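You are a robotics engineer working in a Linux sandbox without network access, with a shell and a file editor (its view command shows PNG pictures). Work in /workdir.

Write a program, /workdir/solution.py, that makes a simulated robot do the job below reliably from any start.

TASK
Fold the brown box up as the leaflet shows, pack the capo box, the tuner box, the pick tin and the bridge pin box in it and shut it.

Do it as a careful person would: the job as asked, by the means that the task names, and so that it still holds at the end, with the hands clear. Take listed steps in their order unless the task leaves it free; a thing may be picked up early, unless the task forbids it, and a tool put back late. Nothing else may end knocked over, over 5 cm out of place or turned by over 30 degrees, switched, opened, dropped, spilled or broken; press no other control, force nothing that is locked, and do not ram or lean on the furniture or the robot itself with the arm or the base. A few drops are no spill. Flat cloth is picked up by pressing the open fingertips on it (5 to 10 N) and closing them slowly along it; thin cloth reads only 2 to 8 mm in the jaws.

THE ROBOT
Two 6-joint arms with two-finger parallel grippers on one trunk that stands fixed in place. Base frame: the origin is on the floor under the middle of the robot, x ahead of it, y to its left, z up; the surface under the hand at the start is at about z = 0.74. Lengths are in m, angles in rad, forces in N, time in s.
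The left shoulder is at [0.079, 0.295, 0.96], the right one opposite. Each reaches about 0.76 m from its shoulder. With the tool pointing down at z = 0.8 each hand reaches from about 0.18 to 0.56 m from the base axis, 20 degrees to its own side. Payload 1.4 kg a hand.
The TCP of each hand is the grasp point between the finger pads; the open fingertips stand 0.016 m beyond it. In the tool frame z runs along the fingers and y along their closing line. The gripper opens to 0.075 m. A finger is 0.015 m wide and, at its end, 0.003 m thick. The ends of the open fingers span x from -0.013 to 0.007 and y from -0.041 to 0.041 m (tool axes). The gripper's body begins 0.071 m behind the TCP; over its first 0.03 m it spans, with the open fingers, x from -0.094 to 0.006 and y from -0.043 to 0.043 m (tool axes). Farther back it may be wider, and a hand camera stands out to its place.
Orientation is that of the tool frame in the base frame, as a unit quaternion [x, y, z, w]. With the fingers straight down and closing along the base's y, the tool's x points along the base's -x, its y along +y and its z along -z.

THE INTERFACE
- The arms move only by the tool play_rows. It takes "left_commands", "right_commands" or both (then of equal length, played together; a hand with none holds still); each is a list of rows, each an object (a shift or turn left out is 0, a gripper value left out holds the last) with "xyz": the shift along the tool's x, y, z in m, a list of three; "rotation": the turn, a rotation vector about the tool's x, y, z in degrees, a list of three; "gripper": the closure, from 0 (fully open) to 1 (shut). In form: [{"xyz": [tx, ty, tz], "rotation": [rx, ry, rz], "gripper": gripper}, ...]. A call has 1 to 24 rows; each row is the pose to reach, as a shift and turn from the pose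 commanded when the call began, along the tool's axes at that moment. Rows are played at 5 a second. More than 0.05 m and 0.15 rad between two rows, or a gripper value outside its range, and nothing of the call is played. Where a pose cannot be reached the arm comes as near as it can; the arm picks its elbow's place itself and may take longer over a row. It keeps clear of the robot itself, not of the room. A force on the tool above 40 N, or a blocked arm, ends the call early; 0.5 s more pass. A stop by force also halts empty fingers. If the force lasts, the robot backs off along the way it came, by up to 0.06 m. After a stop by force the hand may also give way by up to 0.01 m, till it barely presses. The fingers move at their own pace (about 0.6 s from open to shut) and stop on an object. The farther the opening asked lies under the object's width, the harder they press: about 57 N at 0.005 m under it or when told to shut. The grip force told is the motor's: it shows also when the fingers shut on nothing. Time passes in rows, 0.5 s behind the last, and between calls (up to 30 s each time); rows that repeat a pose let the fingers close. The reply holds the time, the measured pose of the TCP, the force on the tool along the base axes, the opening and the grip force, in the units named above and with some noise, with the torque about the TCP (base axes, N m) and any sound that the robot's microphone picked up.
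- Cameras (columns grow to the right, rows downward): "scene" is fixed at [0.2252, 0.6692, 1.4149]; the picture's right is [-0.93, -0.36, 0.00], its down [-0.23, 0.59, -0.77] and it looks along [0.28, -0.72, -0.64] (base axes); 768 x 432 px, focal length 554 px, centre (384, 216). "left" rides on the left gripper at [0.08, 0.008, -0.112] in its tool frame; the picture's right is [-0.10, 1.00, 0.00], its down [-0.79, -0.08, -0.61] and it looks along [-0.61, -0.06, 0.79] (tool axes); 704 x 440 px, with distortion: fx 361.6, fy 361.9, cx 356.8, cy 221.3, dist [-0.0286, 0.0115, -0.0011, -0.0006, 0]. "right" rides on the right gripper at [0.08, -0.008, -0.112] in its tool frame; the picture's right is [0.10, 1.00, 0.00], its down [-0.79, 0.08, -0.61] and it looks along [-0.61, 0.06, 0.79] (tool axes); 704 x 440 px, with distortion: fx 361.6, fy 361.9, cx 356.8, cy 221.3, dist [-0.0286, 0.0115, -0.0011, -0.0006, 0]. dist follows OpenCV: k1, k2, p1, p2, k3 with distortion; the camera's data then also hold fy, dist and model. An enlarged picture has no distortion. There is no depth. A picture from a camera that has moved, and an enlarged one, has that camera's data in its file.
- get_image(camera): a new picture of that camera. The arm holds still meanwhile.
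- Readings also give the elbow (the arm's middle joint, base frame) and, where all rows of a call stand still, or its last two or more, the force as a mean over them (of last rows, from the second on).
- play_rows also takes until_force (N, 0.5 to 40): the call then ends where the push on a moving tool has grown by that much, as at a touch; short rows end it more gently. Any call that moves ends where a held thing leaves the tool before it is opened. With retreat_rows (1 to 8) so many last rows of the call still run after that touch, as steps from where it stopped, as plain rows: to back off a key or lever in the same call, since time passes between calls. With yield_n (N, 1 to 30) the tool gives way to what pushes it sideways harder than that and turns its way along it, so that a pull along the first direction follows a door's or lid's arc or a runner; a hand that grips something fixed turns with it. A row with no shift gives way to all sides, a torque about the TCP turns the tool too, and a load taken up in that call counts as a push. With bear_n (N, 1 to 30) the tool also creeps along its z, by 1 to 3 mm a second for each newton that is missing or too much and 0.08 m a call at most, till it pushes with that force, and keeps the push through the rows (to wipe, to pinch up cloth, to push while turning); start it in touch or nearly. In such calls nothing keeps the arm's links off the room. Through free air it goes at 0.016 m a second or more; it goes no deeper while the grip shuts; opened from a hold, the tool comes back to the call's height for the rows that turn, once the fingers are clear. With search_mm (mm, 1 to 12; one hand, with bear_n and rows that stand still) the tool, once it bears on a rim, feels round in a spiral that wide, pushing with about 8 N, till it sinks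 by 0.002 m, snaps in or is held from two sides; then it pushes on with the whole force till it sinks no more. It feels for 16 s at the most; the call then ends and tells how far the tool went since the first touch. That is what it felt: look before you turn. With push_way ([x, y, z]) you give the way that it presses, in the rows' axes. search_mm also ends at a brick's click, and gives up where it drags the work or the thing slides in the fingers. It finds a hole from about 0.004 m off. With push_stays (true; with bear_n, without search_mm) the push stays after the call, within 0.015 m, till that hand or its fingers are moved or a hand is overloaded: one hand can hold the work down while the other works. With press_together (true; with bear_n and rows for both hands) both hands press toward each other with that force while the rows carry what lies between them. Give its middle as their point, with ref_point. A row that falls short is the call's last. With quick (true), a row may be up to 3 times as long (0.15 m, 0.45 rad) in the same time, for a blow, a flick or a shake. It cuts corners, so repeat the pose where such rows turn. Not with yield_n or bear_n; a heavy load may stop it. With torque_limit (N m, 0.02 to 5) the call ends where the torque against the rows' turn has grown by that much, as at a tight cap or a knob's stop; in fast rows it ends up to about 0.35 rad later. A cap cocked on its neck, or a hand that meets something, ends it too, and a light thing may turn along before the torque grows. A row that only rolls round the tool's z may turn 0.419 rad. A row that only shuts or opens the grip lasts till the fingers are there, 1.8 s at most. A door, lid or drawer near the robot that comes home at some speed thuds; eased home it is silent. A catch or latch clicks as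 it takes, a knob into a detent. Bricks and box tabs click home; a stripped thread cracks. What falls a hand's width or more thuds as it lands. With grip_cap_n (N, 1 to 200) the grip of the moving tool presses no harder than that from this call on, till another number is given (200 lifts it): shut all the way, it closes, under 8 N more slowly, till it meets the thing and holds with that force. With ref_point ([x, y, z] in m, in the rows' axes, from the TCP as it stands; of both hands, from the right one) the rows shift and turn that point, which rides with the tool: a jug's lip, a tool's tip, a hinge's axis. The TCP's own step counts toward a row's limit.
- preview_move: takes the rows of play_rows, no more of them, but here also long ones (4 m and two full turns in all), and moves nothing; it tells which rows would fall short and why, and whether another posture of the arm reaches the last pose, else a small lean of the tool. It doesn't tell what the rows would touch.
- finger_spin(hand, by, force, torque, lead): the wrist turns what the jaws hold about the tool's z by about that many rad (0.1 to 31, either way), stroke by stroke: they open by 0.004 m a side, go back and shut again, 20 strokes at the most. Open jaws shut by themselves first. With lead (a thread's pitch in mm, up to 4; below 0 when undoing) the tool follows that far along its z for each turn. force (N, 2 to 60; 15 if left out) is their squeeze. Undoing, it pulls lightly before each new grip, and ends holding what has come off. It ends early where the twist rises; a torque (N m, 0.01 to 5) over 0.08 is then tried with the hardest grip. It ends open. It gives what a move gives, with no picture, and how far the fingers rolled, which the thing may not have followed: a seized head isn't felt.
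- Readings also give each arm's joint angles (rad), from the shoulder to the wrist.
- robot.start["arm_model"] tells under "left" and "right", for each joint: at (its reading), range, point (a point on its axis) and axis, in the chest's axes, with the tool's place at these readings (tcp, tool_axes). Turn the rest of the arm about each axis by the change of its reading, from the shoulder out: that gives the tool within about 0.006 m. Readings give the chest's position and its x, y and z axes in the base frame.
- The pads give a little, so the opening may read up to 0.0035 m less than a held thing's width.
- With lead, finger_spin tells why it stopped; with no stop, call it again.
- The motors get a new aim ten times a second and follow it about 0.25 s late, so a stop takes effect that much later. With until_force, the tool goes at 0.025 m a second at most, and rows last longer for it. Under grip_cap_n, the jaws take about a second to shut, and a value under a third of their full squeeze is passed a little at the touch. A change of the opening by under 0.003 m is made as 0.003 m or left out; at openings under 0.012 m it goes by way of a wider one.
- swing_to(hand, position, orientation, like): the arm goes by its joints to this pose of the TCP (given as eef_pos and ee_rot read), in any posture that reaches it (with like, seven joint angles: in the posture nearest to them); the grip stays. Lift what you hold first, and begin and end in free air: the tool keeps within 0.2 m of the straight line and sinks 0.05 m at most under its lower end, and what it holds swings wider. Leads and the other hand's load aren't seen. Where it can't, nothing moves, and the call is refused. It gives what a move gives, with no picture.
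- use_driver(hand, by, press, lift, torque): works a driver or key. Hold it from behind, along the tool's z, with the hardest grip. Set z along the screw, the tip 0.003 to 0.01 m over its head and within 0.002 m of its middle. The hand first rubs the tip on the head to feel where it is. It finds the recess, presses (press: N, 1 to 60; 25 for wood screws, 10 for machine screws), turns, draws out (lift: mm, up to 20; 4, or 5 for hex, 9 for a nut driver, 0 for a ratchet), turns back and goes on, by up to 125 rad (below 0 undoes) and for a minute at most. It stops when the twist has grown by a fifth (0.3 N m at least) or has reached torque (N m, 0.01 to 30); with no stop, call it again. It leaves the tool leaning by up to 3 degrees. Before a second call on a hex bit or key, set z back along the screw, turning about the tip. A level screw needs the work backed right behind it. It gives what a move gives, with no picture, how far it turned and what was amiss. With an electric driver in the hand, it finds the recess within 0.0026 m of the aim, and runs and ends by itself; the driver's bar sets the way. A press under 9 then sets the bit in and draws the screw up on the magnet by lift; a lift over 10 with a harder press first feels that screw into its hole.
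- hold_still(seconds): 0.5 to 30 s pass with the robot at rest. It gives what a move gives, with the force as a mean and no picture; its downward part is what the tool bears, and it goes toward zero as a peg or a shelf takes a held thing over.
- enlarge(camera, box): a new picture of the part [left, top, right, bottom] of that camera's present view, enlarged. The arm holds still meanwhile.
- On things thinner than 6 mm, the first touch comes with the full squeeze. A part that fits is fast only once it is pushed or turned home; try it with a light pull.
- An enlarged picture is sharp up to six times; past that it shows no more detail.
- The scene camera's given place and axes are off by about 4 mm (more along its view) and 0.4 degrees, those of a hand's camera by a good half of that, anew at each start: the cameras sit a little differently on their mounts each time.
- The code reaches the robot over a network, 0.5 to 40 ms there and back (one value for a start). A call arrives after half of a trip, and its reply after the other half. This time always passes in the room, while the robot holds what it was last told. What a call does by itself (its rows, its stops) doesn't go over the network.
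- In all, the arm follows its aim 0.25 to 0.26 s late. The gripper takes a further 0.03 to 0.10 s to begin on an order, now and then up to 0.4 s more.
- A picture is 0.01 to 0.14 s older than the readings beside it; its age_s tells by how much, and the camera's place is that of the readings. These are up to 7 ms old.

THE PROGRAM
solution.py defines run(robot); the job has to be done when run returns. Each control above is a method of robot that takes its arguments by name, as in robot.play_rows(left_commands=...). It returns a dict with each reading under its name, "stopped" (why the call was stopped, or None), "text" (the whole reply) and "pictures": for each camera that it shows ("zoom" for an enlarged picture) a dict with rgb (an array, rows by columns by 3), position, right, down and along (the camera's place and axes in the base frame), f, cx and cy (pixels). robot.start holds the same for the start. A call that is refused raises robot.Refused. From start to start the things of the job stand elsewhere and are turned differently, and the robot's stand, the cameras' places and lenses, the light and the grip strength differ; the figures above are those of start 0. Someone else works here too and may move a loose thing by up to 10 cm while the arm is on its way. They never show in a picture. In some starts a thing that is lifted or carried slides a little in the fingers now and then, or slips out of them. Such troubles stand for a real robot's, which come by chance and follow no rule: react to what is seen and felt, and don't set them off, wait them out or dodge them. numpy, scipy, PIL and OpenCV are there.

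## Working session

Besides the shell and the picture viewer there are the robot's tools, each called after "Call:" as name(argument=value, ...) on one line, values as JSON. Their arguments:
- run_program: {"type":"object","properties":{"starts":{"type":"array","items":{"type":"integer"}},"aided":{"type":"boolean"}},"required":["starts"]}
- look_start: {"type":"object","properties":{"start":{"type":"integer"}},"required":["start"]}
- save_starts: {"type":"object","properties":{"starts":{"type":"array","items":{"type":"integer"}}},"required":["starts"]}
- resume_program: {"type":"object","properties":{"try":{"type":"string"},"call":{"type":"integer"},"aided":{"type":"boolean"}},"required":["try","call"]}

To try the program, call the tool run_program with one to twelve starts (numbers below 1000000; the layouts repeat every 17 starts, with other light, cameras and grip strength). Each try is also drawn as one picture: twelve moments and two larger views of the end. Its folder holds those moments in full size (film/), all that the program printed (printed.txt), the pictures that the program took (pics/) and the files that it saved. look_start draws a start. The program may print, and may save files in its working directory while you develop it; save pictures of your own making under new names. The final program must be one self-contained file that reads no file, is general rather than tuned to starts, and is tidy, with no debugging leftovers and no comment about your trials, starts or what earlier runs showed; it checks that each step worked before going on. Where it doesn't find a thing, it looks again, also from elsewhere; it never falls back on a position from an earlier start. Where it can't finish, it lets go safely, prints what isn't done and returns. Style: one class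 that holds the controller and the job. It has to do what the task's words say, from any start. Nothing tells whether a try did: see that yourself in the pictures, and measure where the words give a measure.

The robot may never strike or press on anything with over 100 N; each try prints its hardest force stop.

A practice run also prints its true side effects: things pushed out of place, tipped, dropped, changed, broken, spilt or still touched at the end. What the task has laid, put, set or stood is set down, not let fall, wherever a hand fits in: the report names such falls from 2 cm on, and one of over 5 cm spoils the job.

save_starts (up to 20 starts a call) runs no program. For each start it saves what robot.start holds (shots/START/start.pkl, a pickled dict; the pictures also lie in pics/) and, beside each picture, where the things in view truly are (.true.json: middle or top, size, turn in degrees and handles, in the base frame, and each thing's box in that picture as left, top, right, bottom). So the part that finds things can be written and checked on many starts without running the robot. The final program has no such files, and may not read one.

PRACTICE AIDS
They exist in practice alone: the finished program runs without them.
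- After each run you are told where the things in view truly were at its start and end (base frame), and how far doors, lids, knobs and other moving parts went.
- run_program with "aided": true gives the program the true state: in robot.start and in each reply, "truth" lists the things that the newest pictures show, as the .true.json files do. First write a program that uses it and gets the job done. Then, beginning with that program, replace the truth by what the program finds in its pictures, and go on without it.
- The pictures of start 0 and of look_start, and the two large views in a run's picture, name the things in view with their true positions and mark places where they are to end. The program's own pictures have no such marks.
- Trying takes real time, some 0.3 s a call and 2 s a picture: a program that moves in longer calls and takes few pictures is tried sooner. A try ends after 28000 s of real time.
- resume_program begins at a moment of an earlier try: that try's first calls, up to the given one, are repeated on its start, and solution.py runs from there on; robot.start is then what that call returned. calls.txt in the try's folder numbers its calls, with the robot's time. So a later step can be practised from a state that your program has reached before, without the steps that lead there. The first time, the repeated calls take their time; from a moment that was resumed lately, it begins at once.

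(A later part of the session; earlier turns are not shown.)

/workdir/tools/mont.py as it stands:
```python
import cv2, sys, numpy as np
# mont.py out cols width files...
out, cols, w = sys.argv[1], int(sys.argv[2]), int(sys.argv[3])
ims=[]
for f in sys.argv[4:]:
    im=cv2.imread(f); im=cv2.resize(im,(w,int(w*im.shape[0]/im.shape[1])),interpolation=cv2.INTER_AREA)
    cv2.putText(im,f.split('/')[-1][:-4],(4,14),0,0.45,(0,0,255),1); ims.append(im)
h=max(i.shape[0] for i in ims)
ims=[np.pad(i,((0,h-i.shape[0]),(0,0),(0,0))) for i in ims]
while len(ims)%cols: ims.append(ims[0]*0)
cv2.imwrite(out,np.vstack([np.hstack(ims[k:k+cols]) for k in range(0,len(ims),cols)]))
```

```bash
cd /workdir && sed -n 1300,1624p solution.py
```

```text
            raise RuntimeError("the lid does not come down")
        self.move(s, [to(push=(-1.5, 0, -2.5))], [to(push=SLACK), moved(stop, u=-27, z=15), shoehorn(-104, 66)], swing=0.14)
        self.settle(-s)
        self.expect(back=89, lid=91, tuck=88)
        self.guide_tuck(s)
        self.move(-s, [on_lid(74, 8), on_lid(82), to(on_lid(89), (0, 0, -1))], [to(), to(push=SLACK), moved(self.here(s), z=20)], rest=2)
        if self.miss(-s)[2] > 1:
            self.move(-s, [to(push=(0, 0, -4))], rest=2)
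        self.move(-s, [to(push=SLACK), on_lid(90, 50)], [moved(self.here(s), v=30, z=50)])

    def press_lid(self, s):
        """Presses a lid home that still stands ajar, no harder than it needs."""
        self.travel(s, on_lid(76, 30))
        self.move(s, [on_lid(78), to(on_lid(89), (0, 0, -1))], rest=2)
        for force in (4, 8):
            if self.miss(s)[2] > 1:
                self.move(s, [to(push=(0, 0, -force))], rest=2)
        self.move(s, [to(push=SLACK), on_lid(90, 50)])
        self.expect(back=89, lid=91)

    def guide_tuck(self, s):
        """This hand lowers the lid while the other keeps the tuck turned in; each pushes harder by what it falls short."""
        steps = [(-86, 67, 1.5, 66, 3), (-72, 66, 3, 66, 4), (-62, 64, 4, 66, 5), (-55, 62, 4, 69, 6), (-55, 57, 4, 75, 7)] + [(-56, 53, 4, 81, 7)] * 5
        extra = np.zeros((2, 3))
        for u, z, force, lid, down in steps:
            guiding, lowering = extra + ((force, 0, 0), (-force, 0, -down))
            self.move(-s, [to(shoehorn(u, z), guiding)], [to(straddling(90, lid), lowering)], swing=0.14, rest=1)
            extra = np.clip(extra - np.array([self.miss(-s), self.miss(s)]) * (0.2, 0, 0.2), -8, 8)
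            if lid - self.miss(s)[2] > 79:
                break
        self.move(-s, [to(moved(self.here(-s), u=-12, z=5), SLACK), moved(self.here(-s), u=-35, z=15), moved(self.here(-s), u=-35, z=50)],
                  [to(push=(-1.5, 0, -4.5))], step=20)

    # -------------------------------------------------------------------------------------- packing
    def survey(self, s, x, y, side):
        """A picture of the table round a spot, from the hand's own side."""
        bearing, reach = np.degrees(np.arctan2(s * y - 0.3, x - 0.06)), np.hypot(x - 0.06, s * y - 0.3)
        axes = rot("z", bearing) @ lean(side, np.interp(reach, (0.25, 0.4, 0.65), (-10, 8, 35)), 90)
        self.travel(s, to(self.local(s, lying(0, 0, 0) @ mirrored(s, viewing((1000 * x, 1000 * s * y, 0), axes, 380))), gap=OPEN), self.lookout(-s, 36))
        return self.view(s)

    def find(self, name):
        """Searches for a thing, first where it was last seen; gives the hand that is over it."""
        def hints():
            if name in self.things:
                yield self.things[name][0][:2, 3]
            for view in (*self.views, None):
                misfit, place, _ = find_thing(view or self.view(0), name)
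                if misfit < 6:
                    yield place[:2, 3]
            yield from ((x, s * y) for x, y in ((0.4, 0.2), (0.4, 0.33), (0.58, 0.22), (0.25, 0.08)) for s in HAND)
        for spot in hints():
            for side in (-12, 6):
                s = 1 if carry(inv(self.box), (*spot, TABLE))[1] > 0 else -1
                view = self.survey(s, *spot, side)
                misfit, place, size = find_thing(view, name, self.again())
                if misfit < (3.5 if self.again() and side > 0 else 1.8) and np.linalg.norm(place[:2, 3] - spot) < 0.06:
                    self.things[name] = place, size
                    self.views.append(view)
                    return s
                if misfit > 12:
                    break
                spot = place[:2, 3]
        raise RuntimeError(f"the {name} is not to be found")

    def slots(self, s, name):
        """The freest places in the box for a thing, and what speaks against each."""
        size, own, slots = self.things[name][1], THINGS[name][3], []
        for row, side, flip in [(row, side, flip) for row in ROWS for side in (s, -s) for flip in (90, -90)]:
            slot = self.box @ pose(np.array([row, side * (68 - size[0] / 2), 2 * HALF]) / 1000, rot("z", flip))
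            shared = self.shared_ground(name, slot, size)
            slots.append((shared, moved(slot, z=18 * (shared > 300)), 0.15 * (row != own) + 0.1 * (side != s)))
        return [(slot, cost) for shared, slot, cost in slots if shared < 150 + min(slot[0] for slot in slots)]

    def shared_ground(self, name, place, size):
        """How much (mm2) of a thing's ground at this place other things cover too."""
        return sum(cv2.intersectConvexConvex(*(hull(block(*thing)[:, :2] * 1000) for thing in ((place, size), other)))[0]
                   for key, other in self.things.items() if key != name)

    def edges(self):
        return np.vstack([carry(frame, edge[::2]) for frame, (edge, _) in zip(panel_frames(self.box, self.folds), RIMS)])

    def card_between(self, t, gap):
        """Whether jaws at this pose would close on an edge of the box."""
        x, y, z = 1000 * carry(inv(t), self.edges()).T
        return np.any((abs(y) < gap / 2 + 4) & (z < 15) & (x < 9) & (x > np.interp(-z, -FINGER[:, 0], FINGER[:, 1]) - 3))

    def in_the_way(self, s, t, gap):
        """How deep (mm) an arm with its tool at this pose would reach into the edges of the box's panels."""
        points, (ends, radii) = self.edges()[:, None], shell(s, joints_for(s, t)[0], gap)
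        start, way = ends[:, 0], ends[:, 1] - ends[:, 0]
        share = np.clip(((points - start) * way).sum(2) / (way * way).sum(1), 0, 1)
        return max(0, 1000 * (radii - np.linalg.norm(points - start - share[..., None] * way, axis=2)).max() - 2)

    def crowding(self, s, name, t, gap):
        """What speaks against a hand at this pose by a thing: the box, and whatever else stands round the thing."""
        (place, size), points = self.things[name], carry(t, hand_points(gap))
        points = points[(points[:, 2] < TABLE + 0.075) & (abs(carry(inv(place), points)[:, :2]) > np.add(size[:2], 8) / 2000).any(1)]
        return 0.003 * cluttered(self.views, points).sum() + 0.025 * self.in_the_way(s, t, gap + 15)

    def plan(self, s, name):
        """The best way to take a thing and set it in, if there is one: the tool's pose on the thing, the width held, the thing's place to be."""
        (place, size), plans, slots = self.things[name], [], self.slots(s, name)
        tilts = range(0, 21 if place[2, 2] > 0.9 else 41, 5)
        for quarter, tilt in [(quarter, tilt) for quarter in range(4) for tilt in tilts if size[1 - quarter % 2] < 64]:
            width = size[1 - quarter % 2]
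            hold = at((0, 0, size[2] / 2 + tilt / 18), rot("z", 90 * quarter) @ lean(0, tilt), (0.0005, 0, 0.009))
            take = place @ hold
            reach = ease(s, take, moved(take, z=40), drawn_back(take, 70))
            if reach > 0 and not self.card_between(take, width + 14):
                cost = self.crowding(s, name, take, width + 14) + 0.08 * (quarter % 2) + tilt / 1000
                for slot, against_it in slots:
                    margin = min(reach, ease(s, slot @ hold, moved(slot @ hold, z=60)))
                    if margin > 0 and (quarter % 2 == 0 or self.local(s, slot)[0, 3] < 0):  # a crosswise hand has no room next to the lid
                        plans.append((margin - cost - against_it - 0.004 * self.in_the_way(s, slot @ hold, width + 5), hold, width, slot))
        for merit, hold, width, slot in sorted(plans, key=lambda plan: -plan[0]):
            take, put = self.local(s, place @ hold), self.local(s, slot @ hold)
            if merit > -0.12 * self.tries.count(self.tries[-1]) and self.reaches(s, [drawn_back(take, 70), take, *self.route(s, take, put), put]):
                return hold, width, slot

    def route(self, s, take, put):
        """Poses that lift a thing, carry it low round the box's corner, turn it beside the box and bring it over its place."""
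        spin = (joints_for(s, self.placed(s, put))[0] - joints_for(s, self.placed(s, take))[0]) @ (-1, 0, 0, 0, 0, 1)
        angle = rotvec(put[:3, :3] @ take[:3, :3].T)[2]
        angle += 2 * np.pi * np.round((spin - angle) / (2 * np.pi))
        if take[1, 3] < 0.1 and abs(angle) < 2:
            return [moved(take, z=58), moved(put, z=58)]
        lift = moved(take, z=58 if take[1, 3] < 0.1 else 30)
        corner, beside = moved(lift, v=max(0, 165 - 1000 * take[1, 3]))[:3, 3], np.array([-0.015, 0.175, put[2, 3] + 0.03])
        low = [pose(corner + min(1, share) * (beside - corner), turn((0, 0, max(0, share - 0.5) * angle)) @ take[:3, :3]) for share in np.linspace(0, 1.5, 7)]
        return [lift, *low, moved(low[-1], z=28), moved(put, z=58)]

    def draw_near(self, s, name):
        """Slides a thing toward the room beside the box: with the fingertips behind it where they fit, else pressing on its top."""
        (place, size), options = self.things[name], []
        corners = 1000 * block(self.local(s, place), size)
        middle = corners.mean(0) * (1, 1, 0)
        if abs(middle[0]) < 70 and middle[1] < 87:
            raise RuntimeError(f"the {name} cannot be taken as it lies in the box")
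        way = (np.array([0, 185, 0]) - middle) * (middle[1] > 130, 1, 0)
        far, way = np.clip(np.linalg.norm(way), 30, 80), way / np.linalg.norm(way)
        for behind, z, force in ((20 - ((corners - middle) @ way).min(), 7, 0), (8, size[2], 5)):
            start, end = middle - behind * way + (0, 0, z), middle + (far - max(behind - 20, 8)) * way + (0, 0, z)
            shoulder = 1000 * self.local(s, pose((0.06, 0.3 * s, 0)))[:2, 3] - start[:2]
            u, v = shoulder / np.linalg.norm(shoulder) * np.interp(np.linalg.norm(shoulder), (400, 680), (5, 48))
            front = -u - np.interp(carry(self.placed(s, pose(start / 1000)), (0, 0, 0))[0], (BODY, BODY + 0.09), (28, 0))
            for spin in range(-90, 121, 30):
                path = [at(spot, lean(v, front, spin)) for spot in (start + (0, 0, 60), *np.linspace(start, end, 7), end + (0, 0, 60))]
                poses = [self.placed(s, t) for t in path]
                if carry(poses[1], hand_points(0)[-30:])[:, 2].min() > TABLE + 0.03:
                    options.append((max(self.crowding(s, name, t, 0) for t in poses) + 0.03 * force - ease(s, *poses) - spin / 2000, force, path))
        for _, force, path in sorted(options, key=lambda option: option[0]):
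            if self.reaches(s, path):
                self.travel(s, to(path[0], gap=0))
                self.move(s, [moved(path[1], z=18)])
                self.settle(s)
                self.move(s, [to(path[1], (0, 0, -force)), to(), path[-2], to(), to(moved(path[-2], *-4 * way), SLACK), path[-1]], step=10)
                self.things[name] = pose(self.box[:3, :3] @ (far * way * (1, s, 0) / 1000)) @ place, size
                return
        raise RuntimeError(f"the {name} is out of reach")

    def pack(self, name):
        """Takes a thing, carries it low to the box, sets it down on the floor and looks that it lies there."""
        s = self.find(name)
        if self.packed(name):
            return
        plan = self.plan(s, name)
        if not plan:
            return self.draw_near(s, name)
        (hold, width, slot), before = plan, self.things[name][0]
        self.travel(s, drawn_back(self.local(s, before @ hold), 70))
        misfit, place, size = find_thing(self.view(s), name, before[2, 2] < 0.9)
        clear = misfit < (2.5 if before[2, 2] > 0.9 else 3.5)
        if clear:
            self.things[name] = place @ pose(r=rot("z", 180 * (place[:3, 0] @ before[:3, 0] < 0))), size
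        (place, size), wary = self.things[name], self.tries.count(self.tries[-1]) % 2
        if wary and not clear or max(abs(place_of(inv(before) @ place)) / (0.018, 0.018, 15)) > 1:
            raise RuntimeError(f"the {name} is not where it was")
        take, put = self.local(s, place @ hold), self.local(s, slot @ hold)
        self.move(s, [to(drawn_back(take, 28), gap=width + 14)], step=20)
        self.settle(s)
        if wary and matches(self.view(s), name, [place], size)[0] < 0.55:
            raise RuntimeError(f"the {name} is not between the fingers")
        self.move(s, [take], step=10, rest=1)
        self.grip(s, name, width, force=25)
        self.lifted = {s: take}
        lift, *route = self.route(s, take, put)
        self.move(s, [lift])
        self.holds(s, name, width)
        self.move(s, route, step=22, swing=0.12)
        self.settle(s)
        self.lifted = {s: put}
        self.holds(s, name, width)
        slides = np.outer(np.arange(-36, 37, 2), np.cross(self.tool(s)[:3, 1], (0, 0, 1)))  # how it may have slid in the jaws
        shares = matches(self.view(s), name, [moved(self.tool(s) @ inv(hold), *slide) for slide in slides], size)
        if shares.max() > 0.65:
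            put = self.lifted[s] = self.local(s, moved(slot, *-slides[shares.argmax()]) @ hold)
            self.move(s, [moved(put, z=58)])
        self.move(s, [moved(put, z=10), to(put, (0, 0, -1.5))], step=10, rest=1)
        self.lifted = {}
        self.move(s, [to(push=SLACK), to(gap=width + 6), to(), to(), drawn_back(put, 25), moved(drawn_back(put, 25), z=70)], step=12)
        self.things[name] = slot, size
        self.inspect(s)

    def inspect(self, s):
        """Looks into the box; what is neither seen there nor covered is not packed."""
        self.travel(s, to(at((0, 30, 135), lean(0, 8, 90)), gap=OPEN))
        view = self.view(s)
        for name in [name for name in self.things if self.packed(name)]:
            misfit, place, size = find_thing(view, name, True)
            if misfit < 8:
                self.things[name] = place, size
            elif self.shared_ground(name, *self.things[name]) < 300:
                del self.things[name]

    def packed(self, name):
        """Whether a thing lies in the box, clear of tuck, wings and lid; what juts out at the back, the back wall will push in."""
        if name not in self.things:
            return False
        corners = 1000 * carry(inv(self.box), block(*self.things[name]))
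        return bool(np.all((corners > (-55, -80, -9)) & (corners < (64 + 8 * self.tries.count(f"packing the {name}"), 80, 42))))

    # -------------------------------------------------------------------------------------- the job
    def tray_steps(self):
        """Steps in their order: name, whether it is seen to be done, the creases that it works, and the way to do it."""
        fold, s = self.fold, self.nearer_hand()
        flat = max(fold("side", 1), fold("side", -1)) < 9
        first = s if flat else max(HAND, key=lambda hand: fold("side", hand))
        rolled, ears = self.clicks > 0 or fold("front") > 75 and fold("top") + fold("inner") > 115, "side fear bear"
        yield "drawing the blank out", not flat or self.under_body() < 0, "", self.slide_blank, self.under_body() + 10
        for hand in (first, -first):
            name = f"the {HAND[hand]} side"  # a wall that went far enough has bent its ears back
            firm = abs(fold("fear", hand)) + abs(fold("bear", hand)) > 36 or self.tries.count(name) > 1
            yield name, rolled or firm and fold("side", hand) > 68, ears, self.fold_side, hand
        yield "placing the box", rolled or self.placed_well("placing the box"), "side", self.shift, s
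        for hand in (-first, first):
            yield f"the {HAND[hand]} ears", rolled or min(fold("fear", hand), fold("bear", hand), fold("side", hand) - 12) > 68, ears, self.fold_ears, hand
        yield "creasing the ends", rolled or (fold("top") + fold("inner") > 45 and fold("front") > 13), "side back front top inner", self.crease_ends, s
        yield "the front wall", rolled, "front top inner", self.roll_front, -s
        yield "the tabs", self.clicks > 0 or self.runs.count("the tabs") > 2, "front top inner", self.latch, -s

    def lid_steps(self):
        fold, s = self.fold, self.nearer_hand()
        yield "placing the tray", self.placed_well("placing the tray"), "", self.shift, s
        yield "the lid", fold("back") > 30 and fold("lid") > 28, "back lid", self.raise_lid, -s
        for hand in HAND:
            name = f"the {HAND[hand]} wing"
            yield name, fold("wing", hand) > 84 or self.runs.count(name) > 2, "back lid wing", self.fold_wing, hand
        yield "the tuck", fold("tuck") > 32 or self.runs.count("the tuck") > 1, "back lid tuck", self.fold_tuck, -s
        yield "squaring the front wall", "squaring the front wall" in self.tries[-1:], "", self.square_front, s

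    def packing_steps(self):
        yield "placing the open box", self.things or self.placed_well("placing the open box"), "", self.shift, self.nearer_hand()
        for name in sorted(THINGS, key=lambda thing: self.tries.count(f"packing the {thing}") // 3):
            yield f"packing the {name}", self.packed(name), "back lid", self.pack, name

    def shutting_steps(self):
        fold, s = self.fold, self.nearer_hand()
        back, lid = fold("back"), fold("lid")
        down, failures, anew = back > 80 and back + lid > 166, self.tries.count("shutting the lid"), self.tries.count("the tuck anew")
        yield "placing the full box", down or self.placed_well("placing the full box", 30), "", self.shift, s
        for hand in HAND:
            name = f"the {HAND[hand]} wing anew"
            due = failures // 4 if fold("wing", hand) > 84 else failures
            yield name, down or self.tries.count(name) >= due, "back lid wing tuck", self.fold_wing, hand
        yield "the tuck anew", down or anew >= (failures if fold("tuck") < 30 else failures // 3), "back lid", self.fold_tuck, -s
        yield "the front wall anew", down or self.tries.count("the front wall anew") >= anew, "", self.square_front, s
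        yield "shutting the lid", down, "back lid wing tuck", self.shut, -s
        yield "pressing the lid home", back + lid > (175 if self.runs.count("pressing the lid home") > 1 else 177.5), "back lid", self.press_lid, s

    def nearer_hand(self):
        return 1 if self.box[1, 3] > 0 else -1

    def placed_well(self, name, gain=12):
        """Whether another place would be little better; the more so if the box has just been placed."""
        return self.station()[1] < (120 if name in self.tries[-1:] else 40 if name in self.tries else gain)

    def again(self):
        """Whether the present step has been tried before."""
        return self.tries[-1] in self.tries[:-1]

    def attempt(self, name, step, *arguments):
        """Runs a step; on trouble both hands let go."""
        try:
            step(*arguments)
            self.runs.append(name)
            return True
        except RuntimeError as trouble:
            print(f"Trouble with {name}: {trouble}")
            self.let_go()
            return False

    def insist(self, name, step):
        if not any(self.attempt(name, step) for _ in range(3)):
            raise RuntimeError(f"{name} failed again and again")

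    def work(self):
        """Goes through the stages; within each it always does the first step that is not seen to be done."""
        self.insist("looking at the box", self.look)
        while self.stages:
            todo = [step for step in getattr(self, self.stages[0])() if not step[1]]
            if not todo:
                self.stages.pop(0)
                continue
            name, _, creases, step, argument = todo[0]
            if self.tries.count(name) > 7:
                raise RuntimeError(f"{name} failed again and again")
            if self.tries.count(name) % 4 > 1 and step in (self.crease_ends, self.roll_front, self.raise_lid, self.fold_tuck, self.shut):
                argument = -argument  # the hands swap their parts
            self.tries.append(name)
            self.worked = creases.split()
            self.attempt(name, step, argument)
            self.insist("looking at the box", self.look)

    def run(self):
        try:
            self.insist("the calibration", self.calibrate)
            self.work()
            print("The box is folded, packed and shut.")
        except RuntimeError as trouble:
            print(f"Gave up: {trouble}. Not done:", ", ".join(step[0] for stage in self.stages for step in getattr(self, stage)() if not step[1]))


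def run(robot):
    BoxPacker(robot).run()
```

```bash
cd /workdir && ls runs/181_start217/pics | grep png | sed 's/.png//' | tr '\n' ' '; echo; ls runs/181_start217/film; grep -v "play_rows$\|get_image$" runs/181_start217/calls.txt | head -30
```

```text
000_left 000_right 000_scene 005_left 006_right 010_left 012_left 015_left 017_left 020_left 022_left 025_left 027_left 031_right 034_right 036_right 039_right 041_right 044_right 046_right 049_right 061_left 062_right 090_left 091_right 113_left 114_right 124_left 125_right 139_left 140_right 155_left 156_right 174_left 175_right 212_left 213_right 222_left 223_right 240_left 241_right 271_left 272_right 302_left 303_right 315_left 316_right 327_left 328_right 336_left 337_right 338_scene 340_left 343_left 350_left 364_left 365_right 367_left 369_left 372_left 387_left 392_left 394_left 395_right 397_right 401_right 406_right 418_right 423_right 425_left 426_right 428_left 430_left 433_left 436_left 443_left 448_left 453_left 455_left 456_right 457_scene 459_left 461_right 463_right 466_right 469_right 480_right 486_right 488_left 489_right 518_left 519_right 
00_0s.png
01_35s.png
02_61s.png
03_102s.png
04_141s.png
05_197s.png
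06_249s.png
07_348s.png
08_432s.png
09_585s.png
10_679s.png
11_762s.png
1 1.6 s swing_to
2 3.0 s swing_to
127 250.3 s preview_move
298 528.1 s preview_move
317 557.7 s swing_to
318 558.5 s swing_to
326 565.9 s preview_move
353 603.4 s preview_move
387 651.0 s preview_move
417 687.4 s preview_move
```

```bash
cd /workdir && P=runs/181_start217/pics; python3 tools/mont.py tmp/chk217.png 3 560 $P/328_right.png $P/338_scene.png $P/340_left.png $P/343_left.png $P/350_left.png $P/364_left.png $P/365_right.png $P/367_left.png $P/372_left.png $P/387_left.png $P/392_left.png $P/394_left.png
```

```text
(no output)
```

View /workdir/tmp/chk217.png

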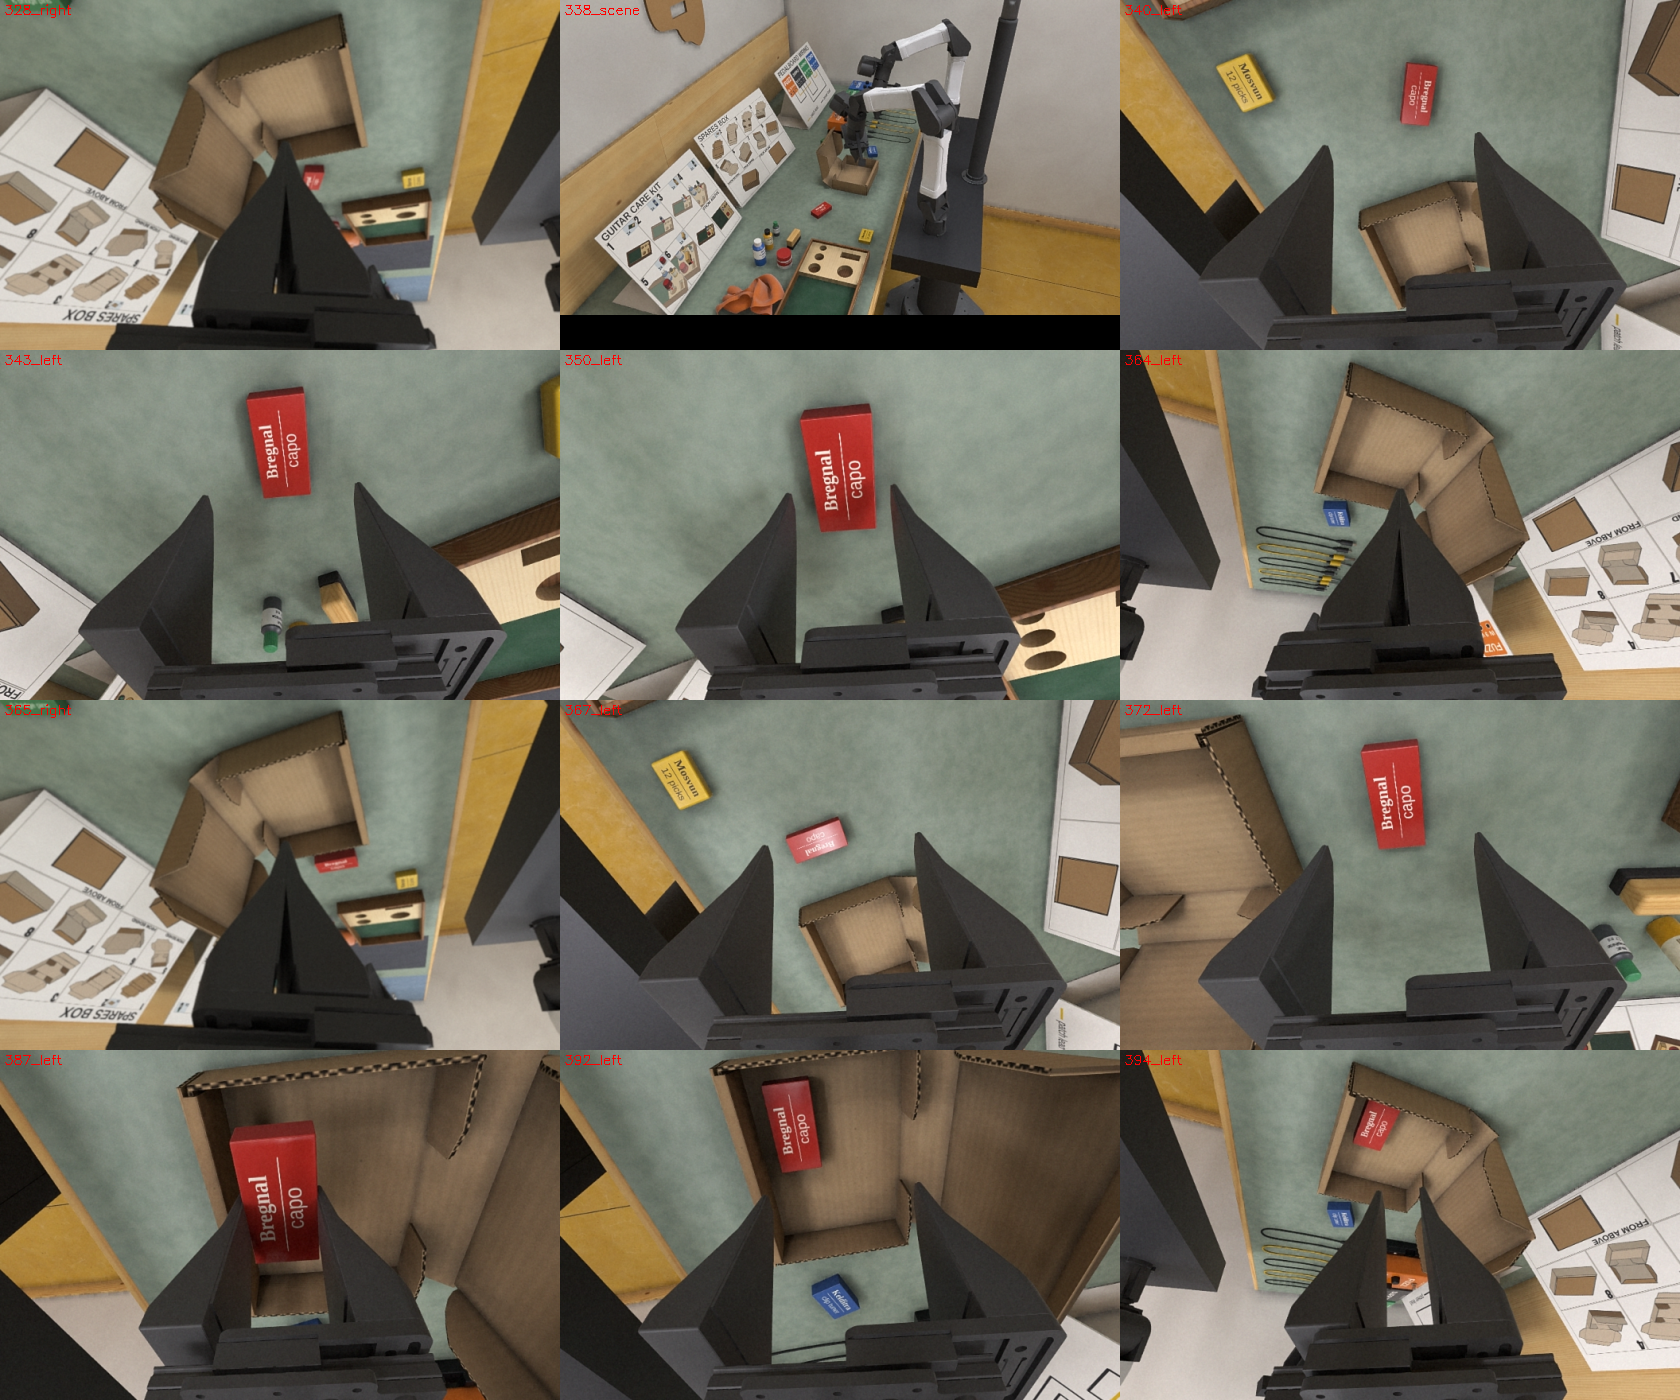

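Call:
run_program(starts=[225,226,227,228,229,230,231,232,233,234,235,236])

```text
start 225: the program ran to its end; ended at 700 s after 443 calls; force stops 0; side effects: none; picture: runs/182_start225/film.png
truly, at the start (base frame, m): brown box middle [0.331, 0.044, 0.741], turned -97.0 degrees; capo box middle [0.36, 0.239, 0.749], turned 56.0 degrees; brown box inside top [0.333, 0.043, 0.743], turned -97.0 degrees; tuner box middle [0.347, -0.193, 0.749], turned 51.0 degrees; pick tin middle [0.51, 0.216, 0.748], turned 73.0 degrees; bridge pin box middle [0.484, -0.191, 0.748], turned -86.0 degrees; power plug middle [0.36, -0.517, 0.746], turned -90.0 degrees; patch plug middle [0.37, -0.471, 0.747], turned -90.0 degrees; care case middle [0.287, 0.517, 0.756], turned -90.0 degrees; power plug middle [0.36, -0.559, 0.746], turned -90.0 degrees; patch plug middle [0.37, -0.429, 0.747], turned -90.0 degrees; power lead middle [0.252, -0.538, 0.743]; patch lead middle [0.252, -0.45, 0.743]; power plug middle [0.36, -0.383, 0.746], turned -90.0 degrees; wax pot middle [0.437, 0.457, 0.765], turned -90.0 degrees; orange duster middle [0.471, 0.606, 0.759], its own corners [[0.541, 0.681, 0.741], [0.551, 0.589, 0.754], [0.423, 0.598, 0.741], [0.393, 0.667, 0.748]], 24% lying open
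truly, at the end (base frame, m): brown box middle [0.4, 0.037, 0.741], turned -89.0 degrees; brown box left lid wing middle [0.402, 0.119, 0.77], turned to 88.2 degrees (shut 90.0, open 0.0); brown box left side middle [0.398, 0.124, 0.764], turned to 89.1 degrees (shut 90.0, open 0.0); brown box right lid wing middle [0.406, -0.045, 0.77], turned to 91.4 degrees (shut 90.0, open 0.0); brown box right side middle [0.402, -0.05, 0.764], turned to 89.1 degrees (shut 90.0, open 0.0); brown box left front ear middle [0.332, 0.094, 0.764], turned to 89.6 degrees (shut 90.0, open 0.0); brown box right front ear middle [0.335, -0.023, 0.764], turned to 89.6 degrees (shut 90.0, open 0.0); brown box wall top middle [0.334, 0.035, 0.787], turned to 84.1 degrees (shut 90.0, open 0.0); brown box lid middle [0.407, 0.037, 0.787], turned to 92.6 degrees (shut 90.0, open 0.0); brown box lid flap middle [0.342, 0.035, 0.769], turned to 86.8 degrees (shut 90.0, open 0.0); brown box inner wall middle [0.337, 0.035, 0.765], turned to 94.9 degrees (shut 90.0, open 0.0); brown box front wall middle [0.33, 0.035, 0.764], turned to 89.4 degrees (shut 90.0, open 0.0); brown box back wall middle [0.47, 0.038, 0.764], turned to 87.2 degrees (shut 90.0, open 0.0); fret brush middle [0.442, 0.367, 0.76], turned -6.0 degrees; graphite bottle middle [0.512, 0.347, 0.769], turned -90.0 degrees; power plug middle [0.36, -0.341, 0.746], turned -90.0 degrees
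truly, parts that move: brown box left side turns from 90 (shut) to 0 (open) degrees: 0 at the start, 0 to 160.1 on the way, 89.1 at the end; brown box left front ear turns from 90 (shut) to 0 (open) degrees: -0 at the start, -76.2 to 159.4 on the way, 89.6 at the end; brown box left back ear turns from 90 (shut) to 0 (open) degrees: 0 at the start, -72.3 to 166.5 on the way, 89.3 at the end; brown box right side turns from 90 (shut) to 0 (open) degrees: 0 at the start, 0 to 160 on the way, 89.1 at the end; brown box front wall turns from 90 (shut) to 0 (open) degrees: -0 at the start, -4.4 to 90.7 on the way, 89.4 at the end; brown box back wall turns from 90 (shut) to 0 (open) degrees: -0 at the start, -0.2 to 90.6 on the way, 87.2 at the end; brown box right front ear turns from 90 (shut) to 0 (open) degrees: -0 at the start, -75.8 to 160 on the way, 89.6 at the end; brown box right lid wing turns from 90 (shut) to 0 (open) degrees: 0 at the start, -0.6 to 163.6 on the way, 91.4 at the end
Trouble with packing the bridge pin box: the bridge pin box is not where it was
The box is folded, packed and shut.

start 226: the program ran to its end; ended at 678 s after 427 calls; force stops 0; side effects: none; picture: runs/182_start226/film.png
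truly, at the start (base frame, m): brown box middle [0.425, 0.002, 0.741], turned -89.0 degrees; capo box middle [0.453, 0.193, 0.749], turned -90.0 degrees; brown box inside top [0.426, 0.002, 0.743], turned -89.0 degrees; tuner box middle [0.411, -0.316, 0.749], turned 5.0 degrees; pick tin middle [0.238, 0.211, 0.748], turned 145.0 degrees; bridge pin box middle [0.415, -0.203, 0.748], turned 52.0 degrees; brown box right front ear middle [0.333, -0.11, 0.741], turned to -0.0 degrees (shut 90.0, open 0.0); brown box left front ear middle [0.328, 0.108, 0.741], turned to -0.0 degrees (shut 90.0, open 0.0); brown box inner wall middle [0.282, -0.002, 0.741], turned to 0.0 degrees (shut 90.0, open 0.0); brown box wall top middle [0.307, -0.001, 0.741], turned to -0.0 degrees (shut 90.0, open 0.0); brown box front wall middle [0.333, 0.0, 0.741], turned to -0.0 degrees (shut 90.0, open 0.0); brown box right side middle [0.427, -0.107, 0.741], turned to 0.0 degrees (shut 90.0, open 0.0); brown box left side middle [0.422, 0.111, 0.741], turned to 0.0 degrees (shut 90.0, open 0.0); brown box right back ear middle [0.519, -0.105, 0.741], turned to 0.0 degrees (shut 90.0, open 0.0); brown box back wall middle [0.517, 0.004, 0.741], turned to -0.0 degrees (shut 90.0, open 0.0); brown box left back ear middle [0.513, 0.113, 0.741], turned to 0.0 degrees (shut 90.0, open 0.0)
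truly, at the end (base frame, m): brown box middle [0.389, -0.001, 0.741], turned -88.0 degrees; brown box right lid wing middle [0.396, -0.083, 0.77], turned to 91.5 degrees (shut 90.0, open 0.0); brown box right side middle [0.392, -0.088, 0.764], turned to 89.1 degrees (shut 90.0, open 0.0); brown box left lid wing middle [0.39, 0.08, 0.77], turned to 91.4 degrees (shut 90.0, open 0.0); brown box left side middle [0.386, 0.086, 0.764], turned to 89.1 degrees (shut 90.0, open 0.0); brown box right front ear middle [0.325, -0.062, 0.764], turned to 89.6 degrees (shut 90.0, open 0.0); brown box left front ear middle [0.321, 0.055, 0.764], turned to 89.6 degrees (shut 90.0, open 0.0); brown box wall top middle [0.323, -0.003, 0.787], turned to 83.7 degrees (shut 90.0, open 0.0); brown box lid middle [0.396, -0.001, 0.787], turned to 92.6 degrees (shut 90.0, open 0.0); brown box lid flap middle [0.331, -0.003, 0.769], turned to 86.9 degrees (shut 90.0, open 0.0); brown box inner wall middle [0.327, -0.003, 0.765], turned to 95.4 degrees (shut 90.0, open 0.0); brown box front wall middle [0.319, -0.003, 0.764], turned to 89.4 degrees (shut 90.0, open 0.0); brown box back wall middle [0.459, 0.001, 0.764], turned to 87.2 degrees (shut 90.0, open 0.0); fret brush middle [0.492, 0.317, 0.76], turned -6.0 degrees; graphite bottle middle [0.562, 0.297, 0.769], turned -90.0 degrees; power plug middle [0.41, -0.391, 0.746], turned -90.0 degrees
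truly, parts that move: brown box right front ear turns from 90 (shut) to 0 (open) degrees: -0 at the start, -76.6 to 160.8 on the way, 89.6 at the end; brown box left front ear turns from 90 (shut) to 0 (open) degrees: -0 at the start, -78.3 to 162 on the way, 89.6 at the end; brown box inner wall turns from 90 (shut) to 0 (open) degrees: 0 at the start, -1 to 128.7 on the way, 95.4 at the end; brown box wall top turns from 90 (shut) to 0 (open) degrees: -0 at the start, -0.9 to 85.4 on the way, 83.7 at the end; brown box front wall turns from 90 (shut) to 0 (open) degrees: -0 at the start, -6.9 to 90.7 on the way, 89.4 at the end; brown box right side turns from 90 (shut) to 0 (open) degrees: 0 at the start, 0 to 160.4 on the way, 89.1 at the end; brown box left side turns from 90 (shut) to 0 (open) degrees: 0 at the start, 0 to 160.8 on the way, 89.1 at the end; brown box right back ear turns from 90 (shut) to 0 (open) degrees: 0 at the start, -76.5 to 167.7 on the way, 89.4 at the end
The box is folded, packed and shut.

start 227: the program ran to its end; ended at 689 s after 423 calls; force stops 0; side effects: none; picture: runs/182_start227/film.png
truly, at the start (base frame, m): brown box middle [0.39, -0.003, 0.741], turned -98.0 degrees; capo box middle [0.272, 0.23, 0.749], turned 118.0 degrees; brown box inside top [0.391, -0.003, 0.743], turned -98.0 degrees; tuner box middle [0.324, -0.281, 0.749], turned 13.0 degrees; pick tin middle [0.458, 0.201, 0.748], turned 67.0 degrees; bridge pin box middle [0.443, -0.197, 0.748], turned -74.0 degrees; brown box left front ear middle [0.311, 0.118, 0.741], turned to -0.0 degrees (shut 90.0, open 0.0); brown box right side middle [0.375, -0.111, 0.741], turned to 0.0 degrees (shut 90.0, open 0.0); brown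 box left side middle [0.404, 0.105, 0.741], turned to 0.0 degrees (shut 90.0, open 0.0); brown box front wall middle [0.299, 0.009, 0.741], turned to -0.0 degrees (shut 90.0, open 0.0); brown box wall top middle [0.273, 0.013, 0.741], turned to -0.0 degrees (shut 90.0, open 0.0); brown box inner wall middle [0.248, 0.016, 0.741], turned to 0.0 degrees (shut 90.0, open 0.0); brown box right front ear middle [0.282, -0.098, 0.741], turned to -0.0 degrees (shut 90.0, open 0.0); brown box right back ear middle [0.466, -0.123, 0.741], turned to 0.0 degrees (shut 90.0, open 0.0); power plug middle [0.41, -0.341, 0.746], turned -90.0 degrees; brown box left back ear middle [0.495, 0.093, 0.741], turned to 0.0 degrees (shut 90.0, open 0.0)
truly, at the end (base frame, m): brown box middle [0.392, -0.008, 0.741], turned -90.0 degrees; brown box right lid wing middle [0.396, -0.09, 0.77], turned to 89.3 degrees (shut 90.0, open 0.0); brown box right side middle [0.392, -0.095, 0.764], turned to 89.3 degrees (shut 90.0, open 0.0); brown box left lid wing middle [0.397, 0.074, 0.77], turned to 88.7 degrees (shut 90.0, open 0.0); brown box left side middle [0.393, 0.079, 0.764], turned to 89.1 degrees (shut 90.0, open 0.0); brown box right front ear middle [0.326, -0.066, 0.764], turned to 89.6 degrees (shut 90.0, open 0.0); brown box left front ear middle [0.327, 0.051, 0.764], turned to 89.6 degrees (shut 90.0, open 0.0); brown box wall top middle [0.326, -0.008, 0.787], turned to 83.1 degrees (shut 90.0, open 0.0); brown box lid middle [0.4, -0.008, 0.787], turned to 92.7 degrees (shut 90.0, open 0.0); brown box lid flap middle [0.335, -0.008, 0.769], turned to 86.8 degrees (shut 90.0, open 0.0); brown box inner wall middle [0.33, -0.008, 0.765], turned to 95.9 degrees (shut 90.0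, open 0.0); brown box front wall middle [0.323, -0.008, 0.764], turned to 89.4 degrees (shut 90.0, open 0.0); brown box back wall middle [0.463, -0.008, 0.764], turned to 87.2 degrees (shut 90.0, open 0.0); power plug middle [0.41, -0.341, 0.746], turned -90.0 degrees; power lead middle [0.302, -0.362, 0.743]; power plug middle [0.41, -0.383, 0.746], turned -90.0 degrees
truly, parts that move: brown box left front ear turns from 90 (shut) to 0 (open) degrees: -0 at the start, -78.1 to 163.2 on the way, 89.6 at the end; brown box right side turns from 90 (shut) to 0 (open) degrees: 0 at the start, 0 to 160.1 on the way, 89.3 at the end; brown box left side turns from 90 (shut) to 0 (open) degrees: 0 at the start, 0 to 160.7 on the way, 89.1 at the end; brown box front wall turns from 90 (shut) to 0 (open) degrees: -0 at the start, -3.5 to 90.7 on the way, 89.4 at the end; brown box wall top turns from 90 (shut) to 0 (open) degrees: -0 at the start, -0.9 to 84.7 on the way, 83.1 at the end; brown box inner wall turns from 90 (shut) to 0 (open) degrees: 0 at the start, -1.4 to 127.3 on the way, 95.9 at the end; brown box right front ear turns from 90 (shut) to 0 (open) degrees: -0 at the start, -75.8 to 161.4 on the way, 89.6 at the end; brown box right back ear turns from 90 (shut) to 0 (open) degrees: 0 at the start, -75.8 to 168.9 on the way, 89.3 at the end
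The box is folded, packed and shut.

start 228: the program ran to its end; ended at 703 s after 440 calls; force stops 0; side effects: none; picture: runs/182_start228/film.png
truly, at the start (base frame, m): brown box middle [0.432, 0.007, 0.741], turned -76.0 degrees; capo box middle [0.38, 0.234, 0.749], turned 122.0 degrees; brown box inside top [0.434, 0.007, 0.743], turned -76.0 degrees; tuner box middle [0.301, -0.233, 0.749], turned -83.0 degrees; pick tin middle [0.501, 0.218, 0.748], turned -35.0 degrees; bridge pin box middle [0.485, -0.235, 0.748], turned 132.0 degrees; brown box right front ear middle [0.367, -0.122, 0.741], turned to -0.0 degrees (shut 90.0, open 0.0); brown box left side middle [0.406, 0.113, 0.741], turned to 0.0 degrees (shut 90.0, open 0.0); brown box left front ear middle [0.315, 0.09, 0.741], turned to -0.0 degrees (shut 90.0, open 0.0); brown box inner wall middle [0.294, -0.028, 0.741], turned to 0.0 degrees (shut 90.0, open 0.0); brown box wall top middle [0.318, -0.022, 0.741], turned to -0.0 degrees (shut 90.0, open 0.0); brown box front wall middle [0.343, -0.016, 0.741], turned to -0.0 degrees (shut 90.0, open 0.0); brown box left back ear middle [0.495, 0.134, 0.741], turned to 0.0 degrees (shut 90.0, open 0.0); brown box right side middle [0.459, -0.099, 0.741], turned to 0.0 degrees (shut 90.0, open 0.0); brown box back wall middle [0.521, 0.029, 0.741], turned to -0.0 degrees (shut 90.0, open 0.0); brown box left lid wing middle [0.584, 0.146, 0.741], turned to 0.0 degrees (shut 90.0, open 0.0)
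truly, at the end (base frame, m): brown box middle [0.392, -0.009, 0.741], turned -89.0 degrees; brown box right lid wing middle [0.399, -0.091, 0.77], turned to 88.7 degrees (shut 90.0, open 0.0); brown box left lid wing middle [0.394, 0.073, 0.77], turned to 88.1 degrees (shut 90.0, open 0.0); brown box right side middle [0.394, -0.096, 0.764], turned to 89.1 degrees (shut 90.0, open 0.0); brown box left side middle [0.39, 0.078, 0.764], turned to 89.1 degrees (shut 90.0, open 0.0); brown box right front ear middle [0.328, -0.069, 0.764], turned to 89.6 degrees (shut 90.0, open 0.0); brown box left front ear middle [0.325, 0.047, 0.764], turned to 89.6 degrees (shut 90.0, open 0.0); brown box wall top middle [0.326, -0.011, 0.787], turned to 84.0 degrees (shut 90.0, open 0.0); brown box lid middle [0.399, -0.009, 0.787], turned to 92.7 degrees (shut 90.0, open 0.0); brown box lid flap middle [0.334, -0.011, 0.769], turned to 86.8 degrees (shut 90.0, open 0.0); brown box inner wall middle [0.33, -0.011, 0.765], turned to 95.0 degrees (shut 90.0, open 0.0); brown box front wall middle [0.323, -0.011, 0.764], turned to 89.4 degrees (shut 90.0, open 0.0); brown box back wall middle [0.462, -0.007, 0.764], turned to 87.1 degrees (shut 90.0, open 0.0); power plug middle [0.41, -0.341, 0.746], turned -90.0 degrees; power lead middle [0.302, -0.362, 0.743]; power plug middle [0.41, -0.383, 0.746], turned -90.0 degrees
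truly, parts that move: brown box right front ear turns from 90 (shut) to 0 (open) degrees: -0 at the start, -77.2 to 161.4 on the way, 89.6 at the end; brown box left side turns from 90 (shut) to 0 (open) degrees: 0 at the start, 0 to 160.3 on the way, 89.1 at the end; brown box left front ear turns from 90 (shut) to 0 (open) degrees: -0 at the start, -76.8 to 160.5 on the way, 89.6 at the end; brown box inner wall turns from 90 (shut) to 0 (open) degrees: 0 at the start, -1.4 to 126.9 on the way, 95 at the end; brown box wall top turns from 90 (shut) to 0 (open) degrees: -0 at the start, -0.9 to 85.6 on the way, 84 at the end; brown box front wall turns from 90 (shut) to 0 (open) degrees: -0 at the start, -2.4 to 90.7 on the way, 89.4 at the end; brown box left back ear turns from 90 (shut) to 0 (open) degrees: 0 at the start, -76.8 to 169.3 on the way, 89.4 at the end; brown box right side turns from 90 (shut) to 0 (open) degrees: 0 at the start, 0 to 160.6 on the way, 89.1 at the end
The box is folded, packed and shut.

start 229: the program ran to its end; ended at 730 s after 459 calls; force stops 0; side effects: none; picture: runs/182_start229/film.png
truly, at the start (base frame, m): brown box middle [0.301, 0.048, 0.741], turned -100.0 degrees; capo box middle [0.296, 0.251, 0.749], turned 150.0 degrees; brown box inside top [0.302, 0.048, 0.743], turned -100.0 degrees; tuner box middle [0.324, -0.208, 0.749], turned -77.0 degrees; pick tin middle [0.354, 0.35, 0.748], turned 167.0 degrees; bridge pin box middle [0.409, -0.165, 0.748], turned 94.0 degrees; brown box right side middle [0.281, -0.059, 0.741], turned to 0.0 degrees (shut 90.0, open 0.0); brown box left side middle [0.32, 0.156, 0.741], turned to 0.0 degrees (shut 90.0, open 0.0); brown box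 left front ear middle [0.227, 0.173, 0.741], turned to -0.0 degrees (shut 90.0, open 0.0); brown box right front ear middle [0.189, -0.042, 0.741], turned to -0.0 degrees (shut 90.0, open 0.0); brown box right back ear middle [0.371, -0.075, 0.741], turned to 0.0 degrees (shut 90.0, open 0.0); brown box front wall middle [0.21, 0.065, 0.741], turned to -0.0 degrees (shut 90.0, open 0.0); brown box left back ear middle [0.41, 0.139, 0.741], turned to 0.0 degrees (shut 90.0, open 0.0); brown box wall top middle [0.185, 0.069, 0.741], turned to -0.0 degrees (shut 90.0, open 0.0); brown box back wall middle [0.391, 0.032, 0.741], turned to -0.0 degrees (shut 90.0, open 0.0); brown box inner wall middle [0.16, 0.074, 0.741], turned to -0.0 degrees (shut 90.0, open 0.0)
truly, at the end (base frame, m): brown box middle [0.388, 0.026, 0.741], turned -92.0 degrees; brown box left lid wing middle [0.395, 0.108, 0.771], turned to 88.5 degrees (shut 90.0, open 0.0); brown box left side middle [0.391, 0.112, 0.764], turned to 89.6 degrees (shut 90.0, open 0.0); brown box right lid wing middle [0.39, -0.056, 0.771], turned to 89.8 degrees (shut 90.0, open 0.0); brown box right side middle [0.385, -0.061, 0.764], turned to 90.1 degrees (shut 90.0, open 0.0); brown box left front ear middle [0.324, 0.086, 0.764], turned to 89.6 degrees (shut 90.0, open 0.0); brown box right front ear middle [0.32, -0.03, 0.764], turned to 89.6 degrees (shut 90.0, open 0.0); brown box wall top middle [0.322, 0.028, 0.787], turned to 83.8 degrees (shut 90.0, open 0.0); brown box lid middle [0.396, 0.025, 0.788], turned to 91.7 degrees (shut 90.0, open 0.0); brown box lid flap middle [0.331, 0.028, 0.771], turned to 87.6 degrees (shut 90.0, open 0.0); brown box inner wall middle [0.326, 0.028, 0.765],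 turned to 95.3 degrees (shut 90.0, open 0.0); brown box front wall middle [0.319, 0.028, 0.764], turned to 89.4 degrees (shut 90.0, open 0.0); power plug middle [0.36, -0.291, 0.746], turned -90.0 degrees; brown box back wall middle [0.459, 0.023, 0.764], turned to 87.1 degrees (shut 90.0, open 0.0); power plug middle [0.36, -0.333, 0.746], turned -90.0 degrees; power lead middle [0.253, -0.312, 0.743]
truly, parts that move: brown box right side turns from 90 (shut) to 0 (open) degrees: 0 at the start, 0 to 160.2 on the way, 90.1 at the end; brown box left side turns from 90 (shut) to 0 (open) degrees: 0 at the start, 0 to 158.9 on the way, 89.6 at the end; brown box left front ear turns from 90 (shut) to 0 (open) degrees: -0 at the start, -70.7 to 161.9 on the way, 89.6 at the end; brown box right front ear turns from 90 (shut) to 0 (open) degrees: -0 at the start, -76.6 to 165.5 on the way, 89.6 at the end; brown box right back ear turns from 90 (shut) to 0 (open) degrees: 0 at the start, -73.2 to 170.3 on the way, 89.4 at the end; brown box front wall turns from 90 (shut) to 0 (open) degrees: -0 at the start, -4.7 to 90.7 on the way, 89.4 at the end; brown box left back ear turns from 90 (shut) to 0 (open) degrees: 0 at the start, -70.6 to 165.3 on the way, 89.3 at the end; brown box wall top turns from 90 (shut) to 0 (open) degrees: -0 at the start, -1 to 85.5 on the way, 83.8 at the end
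Trouble with packing the capo box: stopped in row 24 (left hand): the held thing left the tool; the commanded pose is now the measured one
The box is folded, packed and shut.

start 230: the program ran to its end; ended at 669 s after 419 calls; force stops 0; side effects: none; picture: runs/182_start230/film.png
truly, at the start (base frame, m): brown box middle [0.429, -0.022, 0.741], turned -71.0 degrees; capo box middle [0.341, 0.178, 0.749], turned 91.0 degrees; brown box inside top [0.43, -0.021, 0.743], turned -71.0 degrees; tuner box middle [0.573, -0.189, 0.749], turned -138.0 degrees; pick tin middle [0.458, 0.199, 0.748], turned 88.0 degrees; bridge pin box middle [0.299, -0.22, 0.748], turned -154.0 degrees; brown box right front ear middle [0.375, -0.156, 0.741], turned to -0.0 degrees (shut 90.0, open 0.0); brown box left side middle [0.394, 0.081, 0.741], turned to 0.0 degrees (shut 90.0, open 0.0); brown box left front ear middle [0.304, 0.051, 0.741], turned to -0.0 degrees (shut 90.0, open 0.0); brown box left back ear middle [0.48, 0.111, 0.741], turned to 0.0 degrees (shut 90.0, open 0.0); brown box inner wall middle [0.293, -0.068, 0.741], turned to 0.0 degrees (shut 90.0, open 0.0); brown box wall top middle [0.317, -0.06, 0.741], turned to -0.0 degrees (shut 90.0, open 0.0); brown box right side middle [0.464, -0.125, 0.741], turned to 0.0 degrees (shut 90.0, open 0.0); brown box front wall middle [0.342, -0.052, 0.741], turned to -0.0 degrees (shut 90.0, open 0.0); power lead middle [0.352, -0.362, 0.743]; power plug middle [0.46, -0.341, 0.746], turned -90.0 degrees
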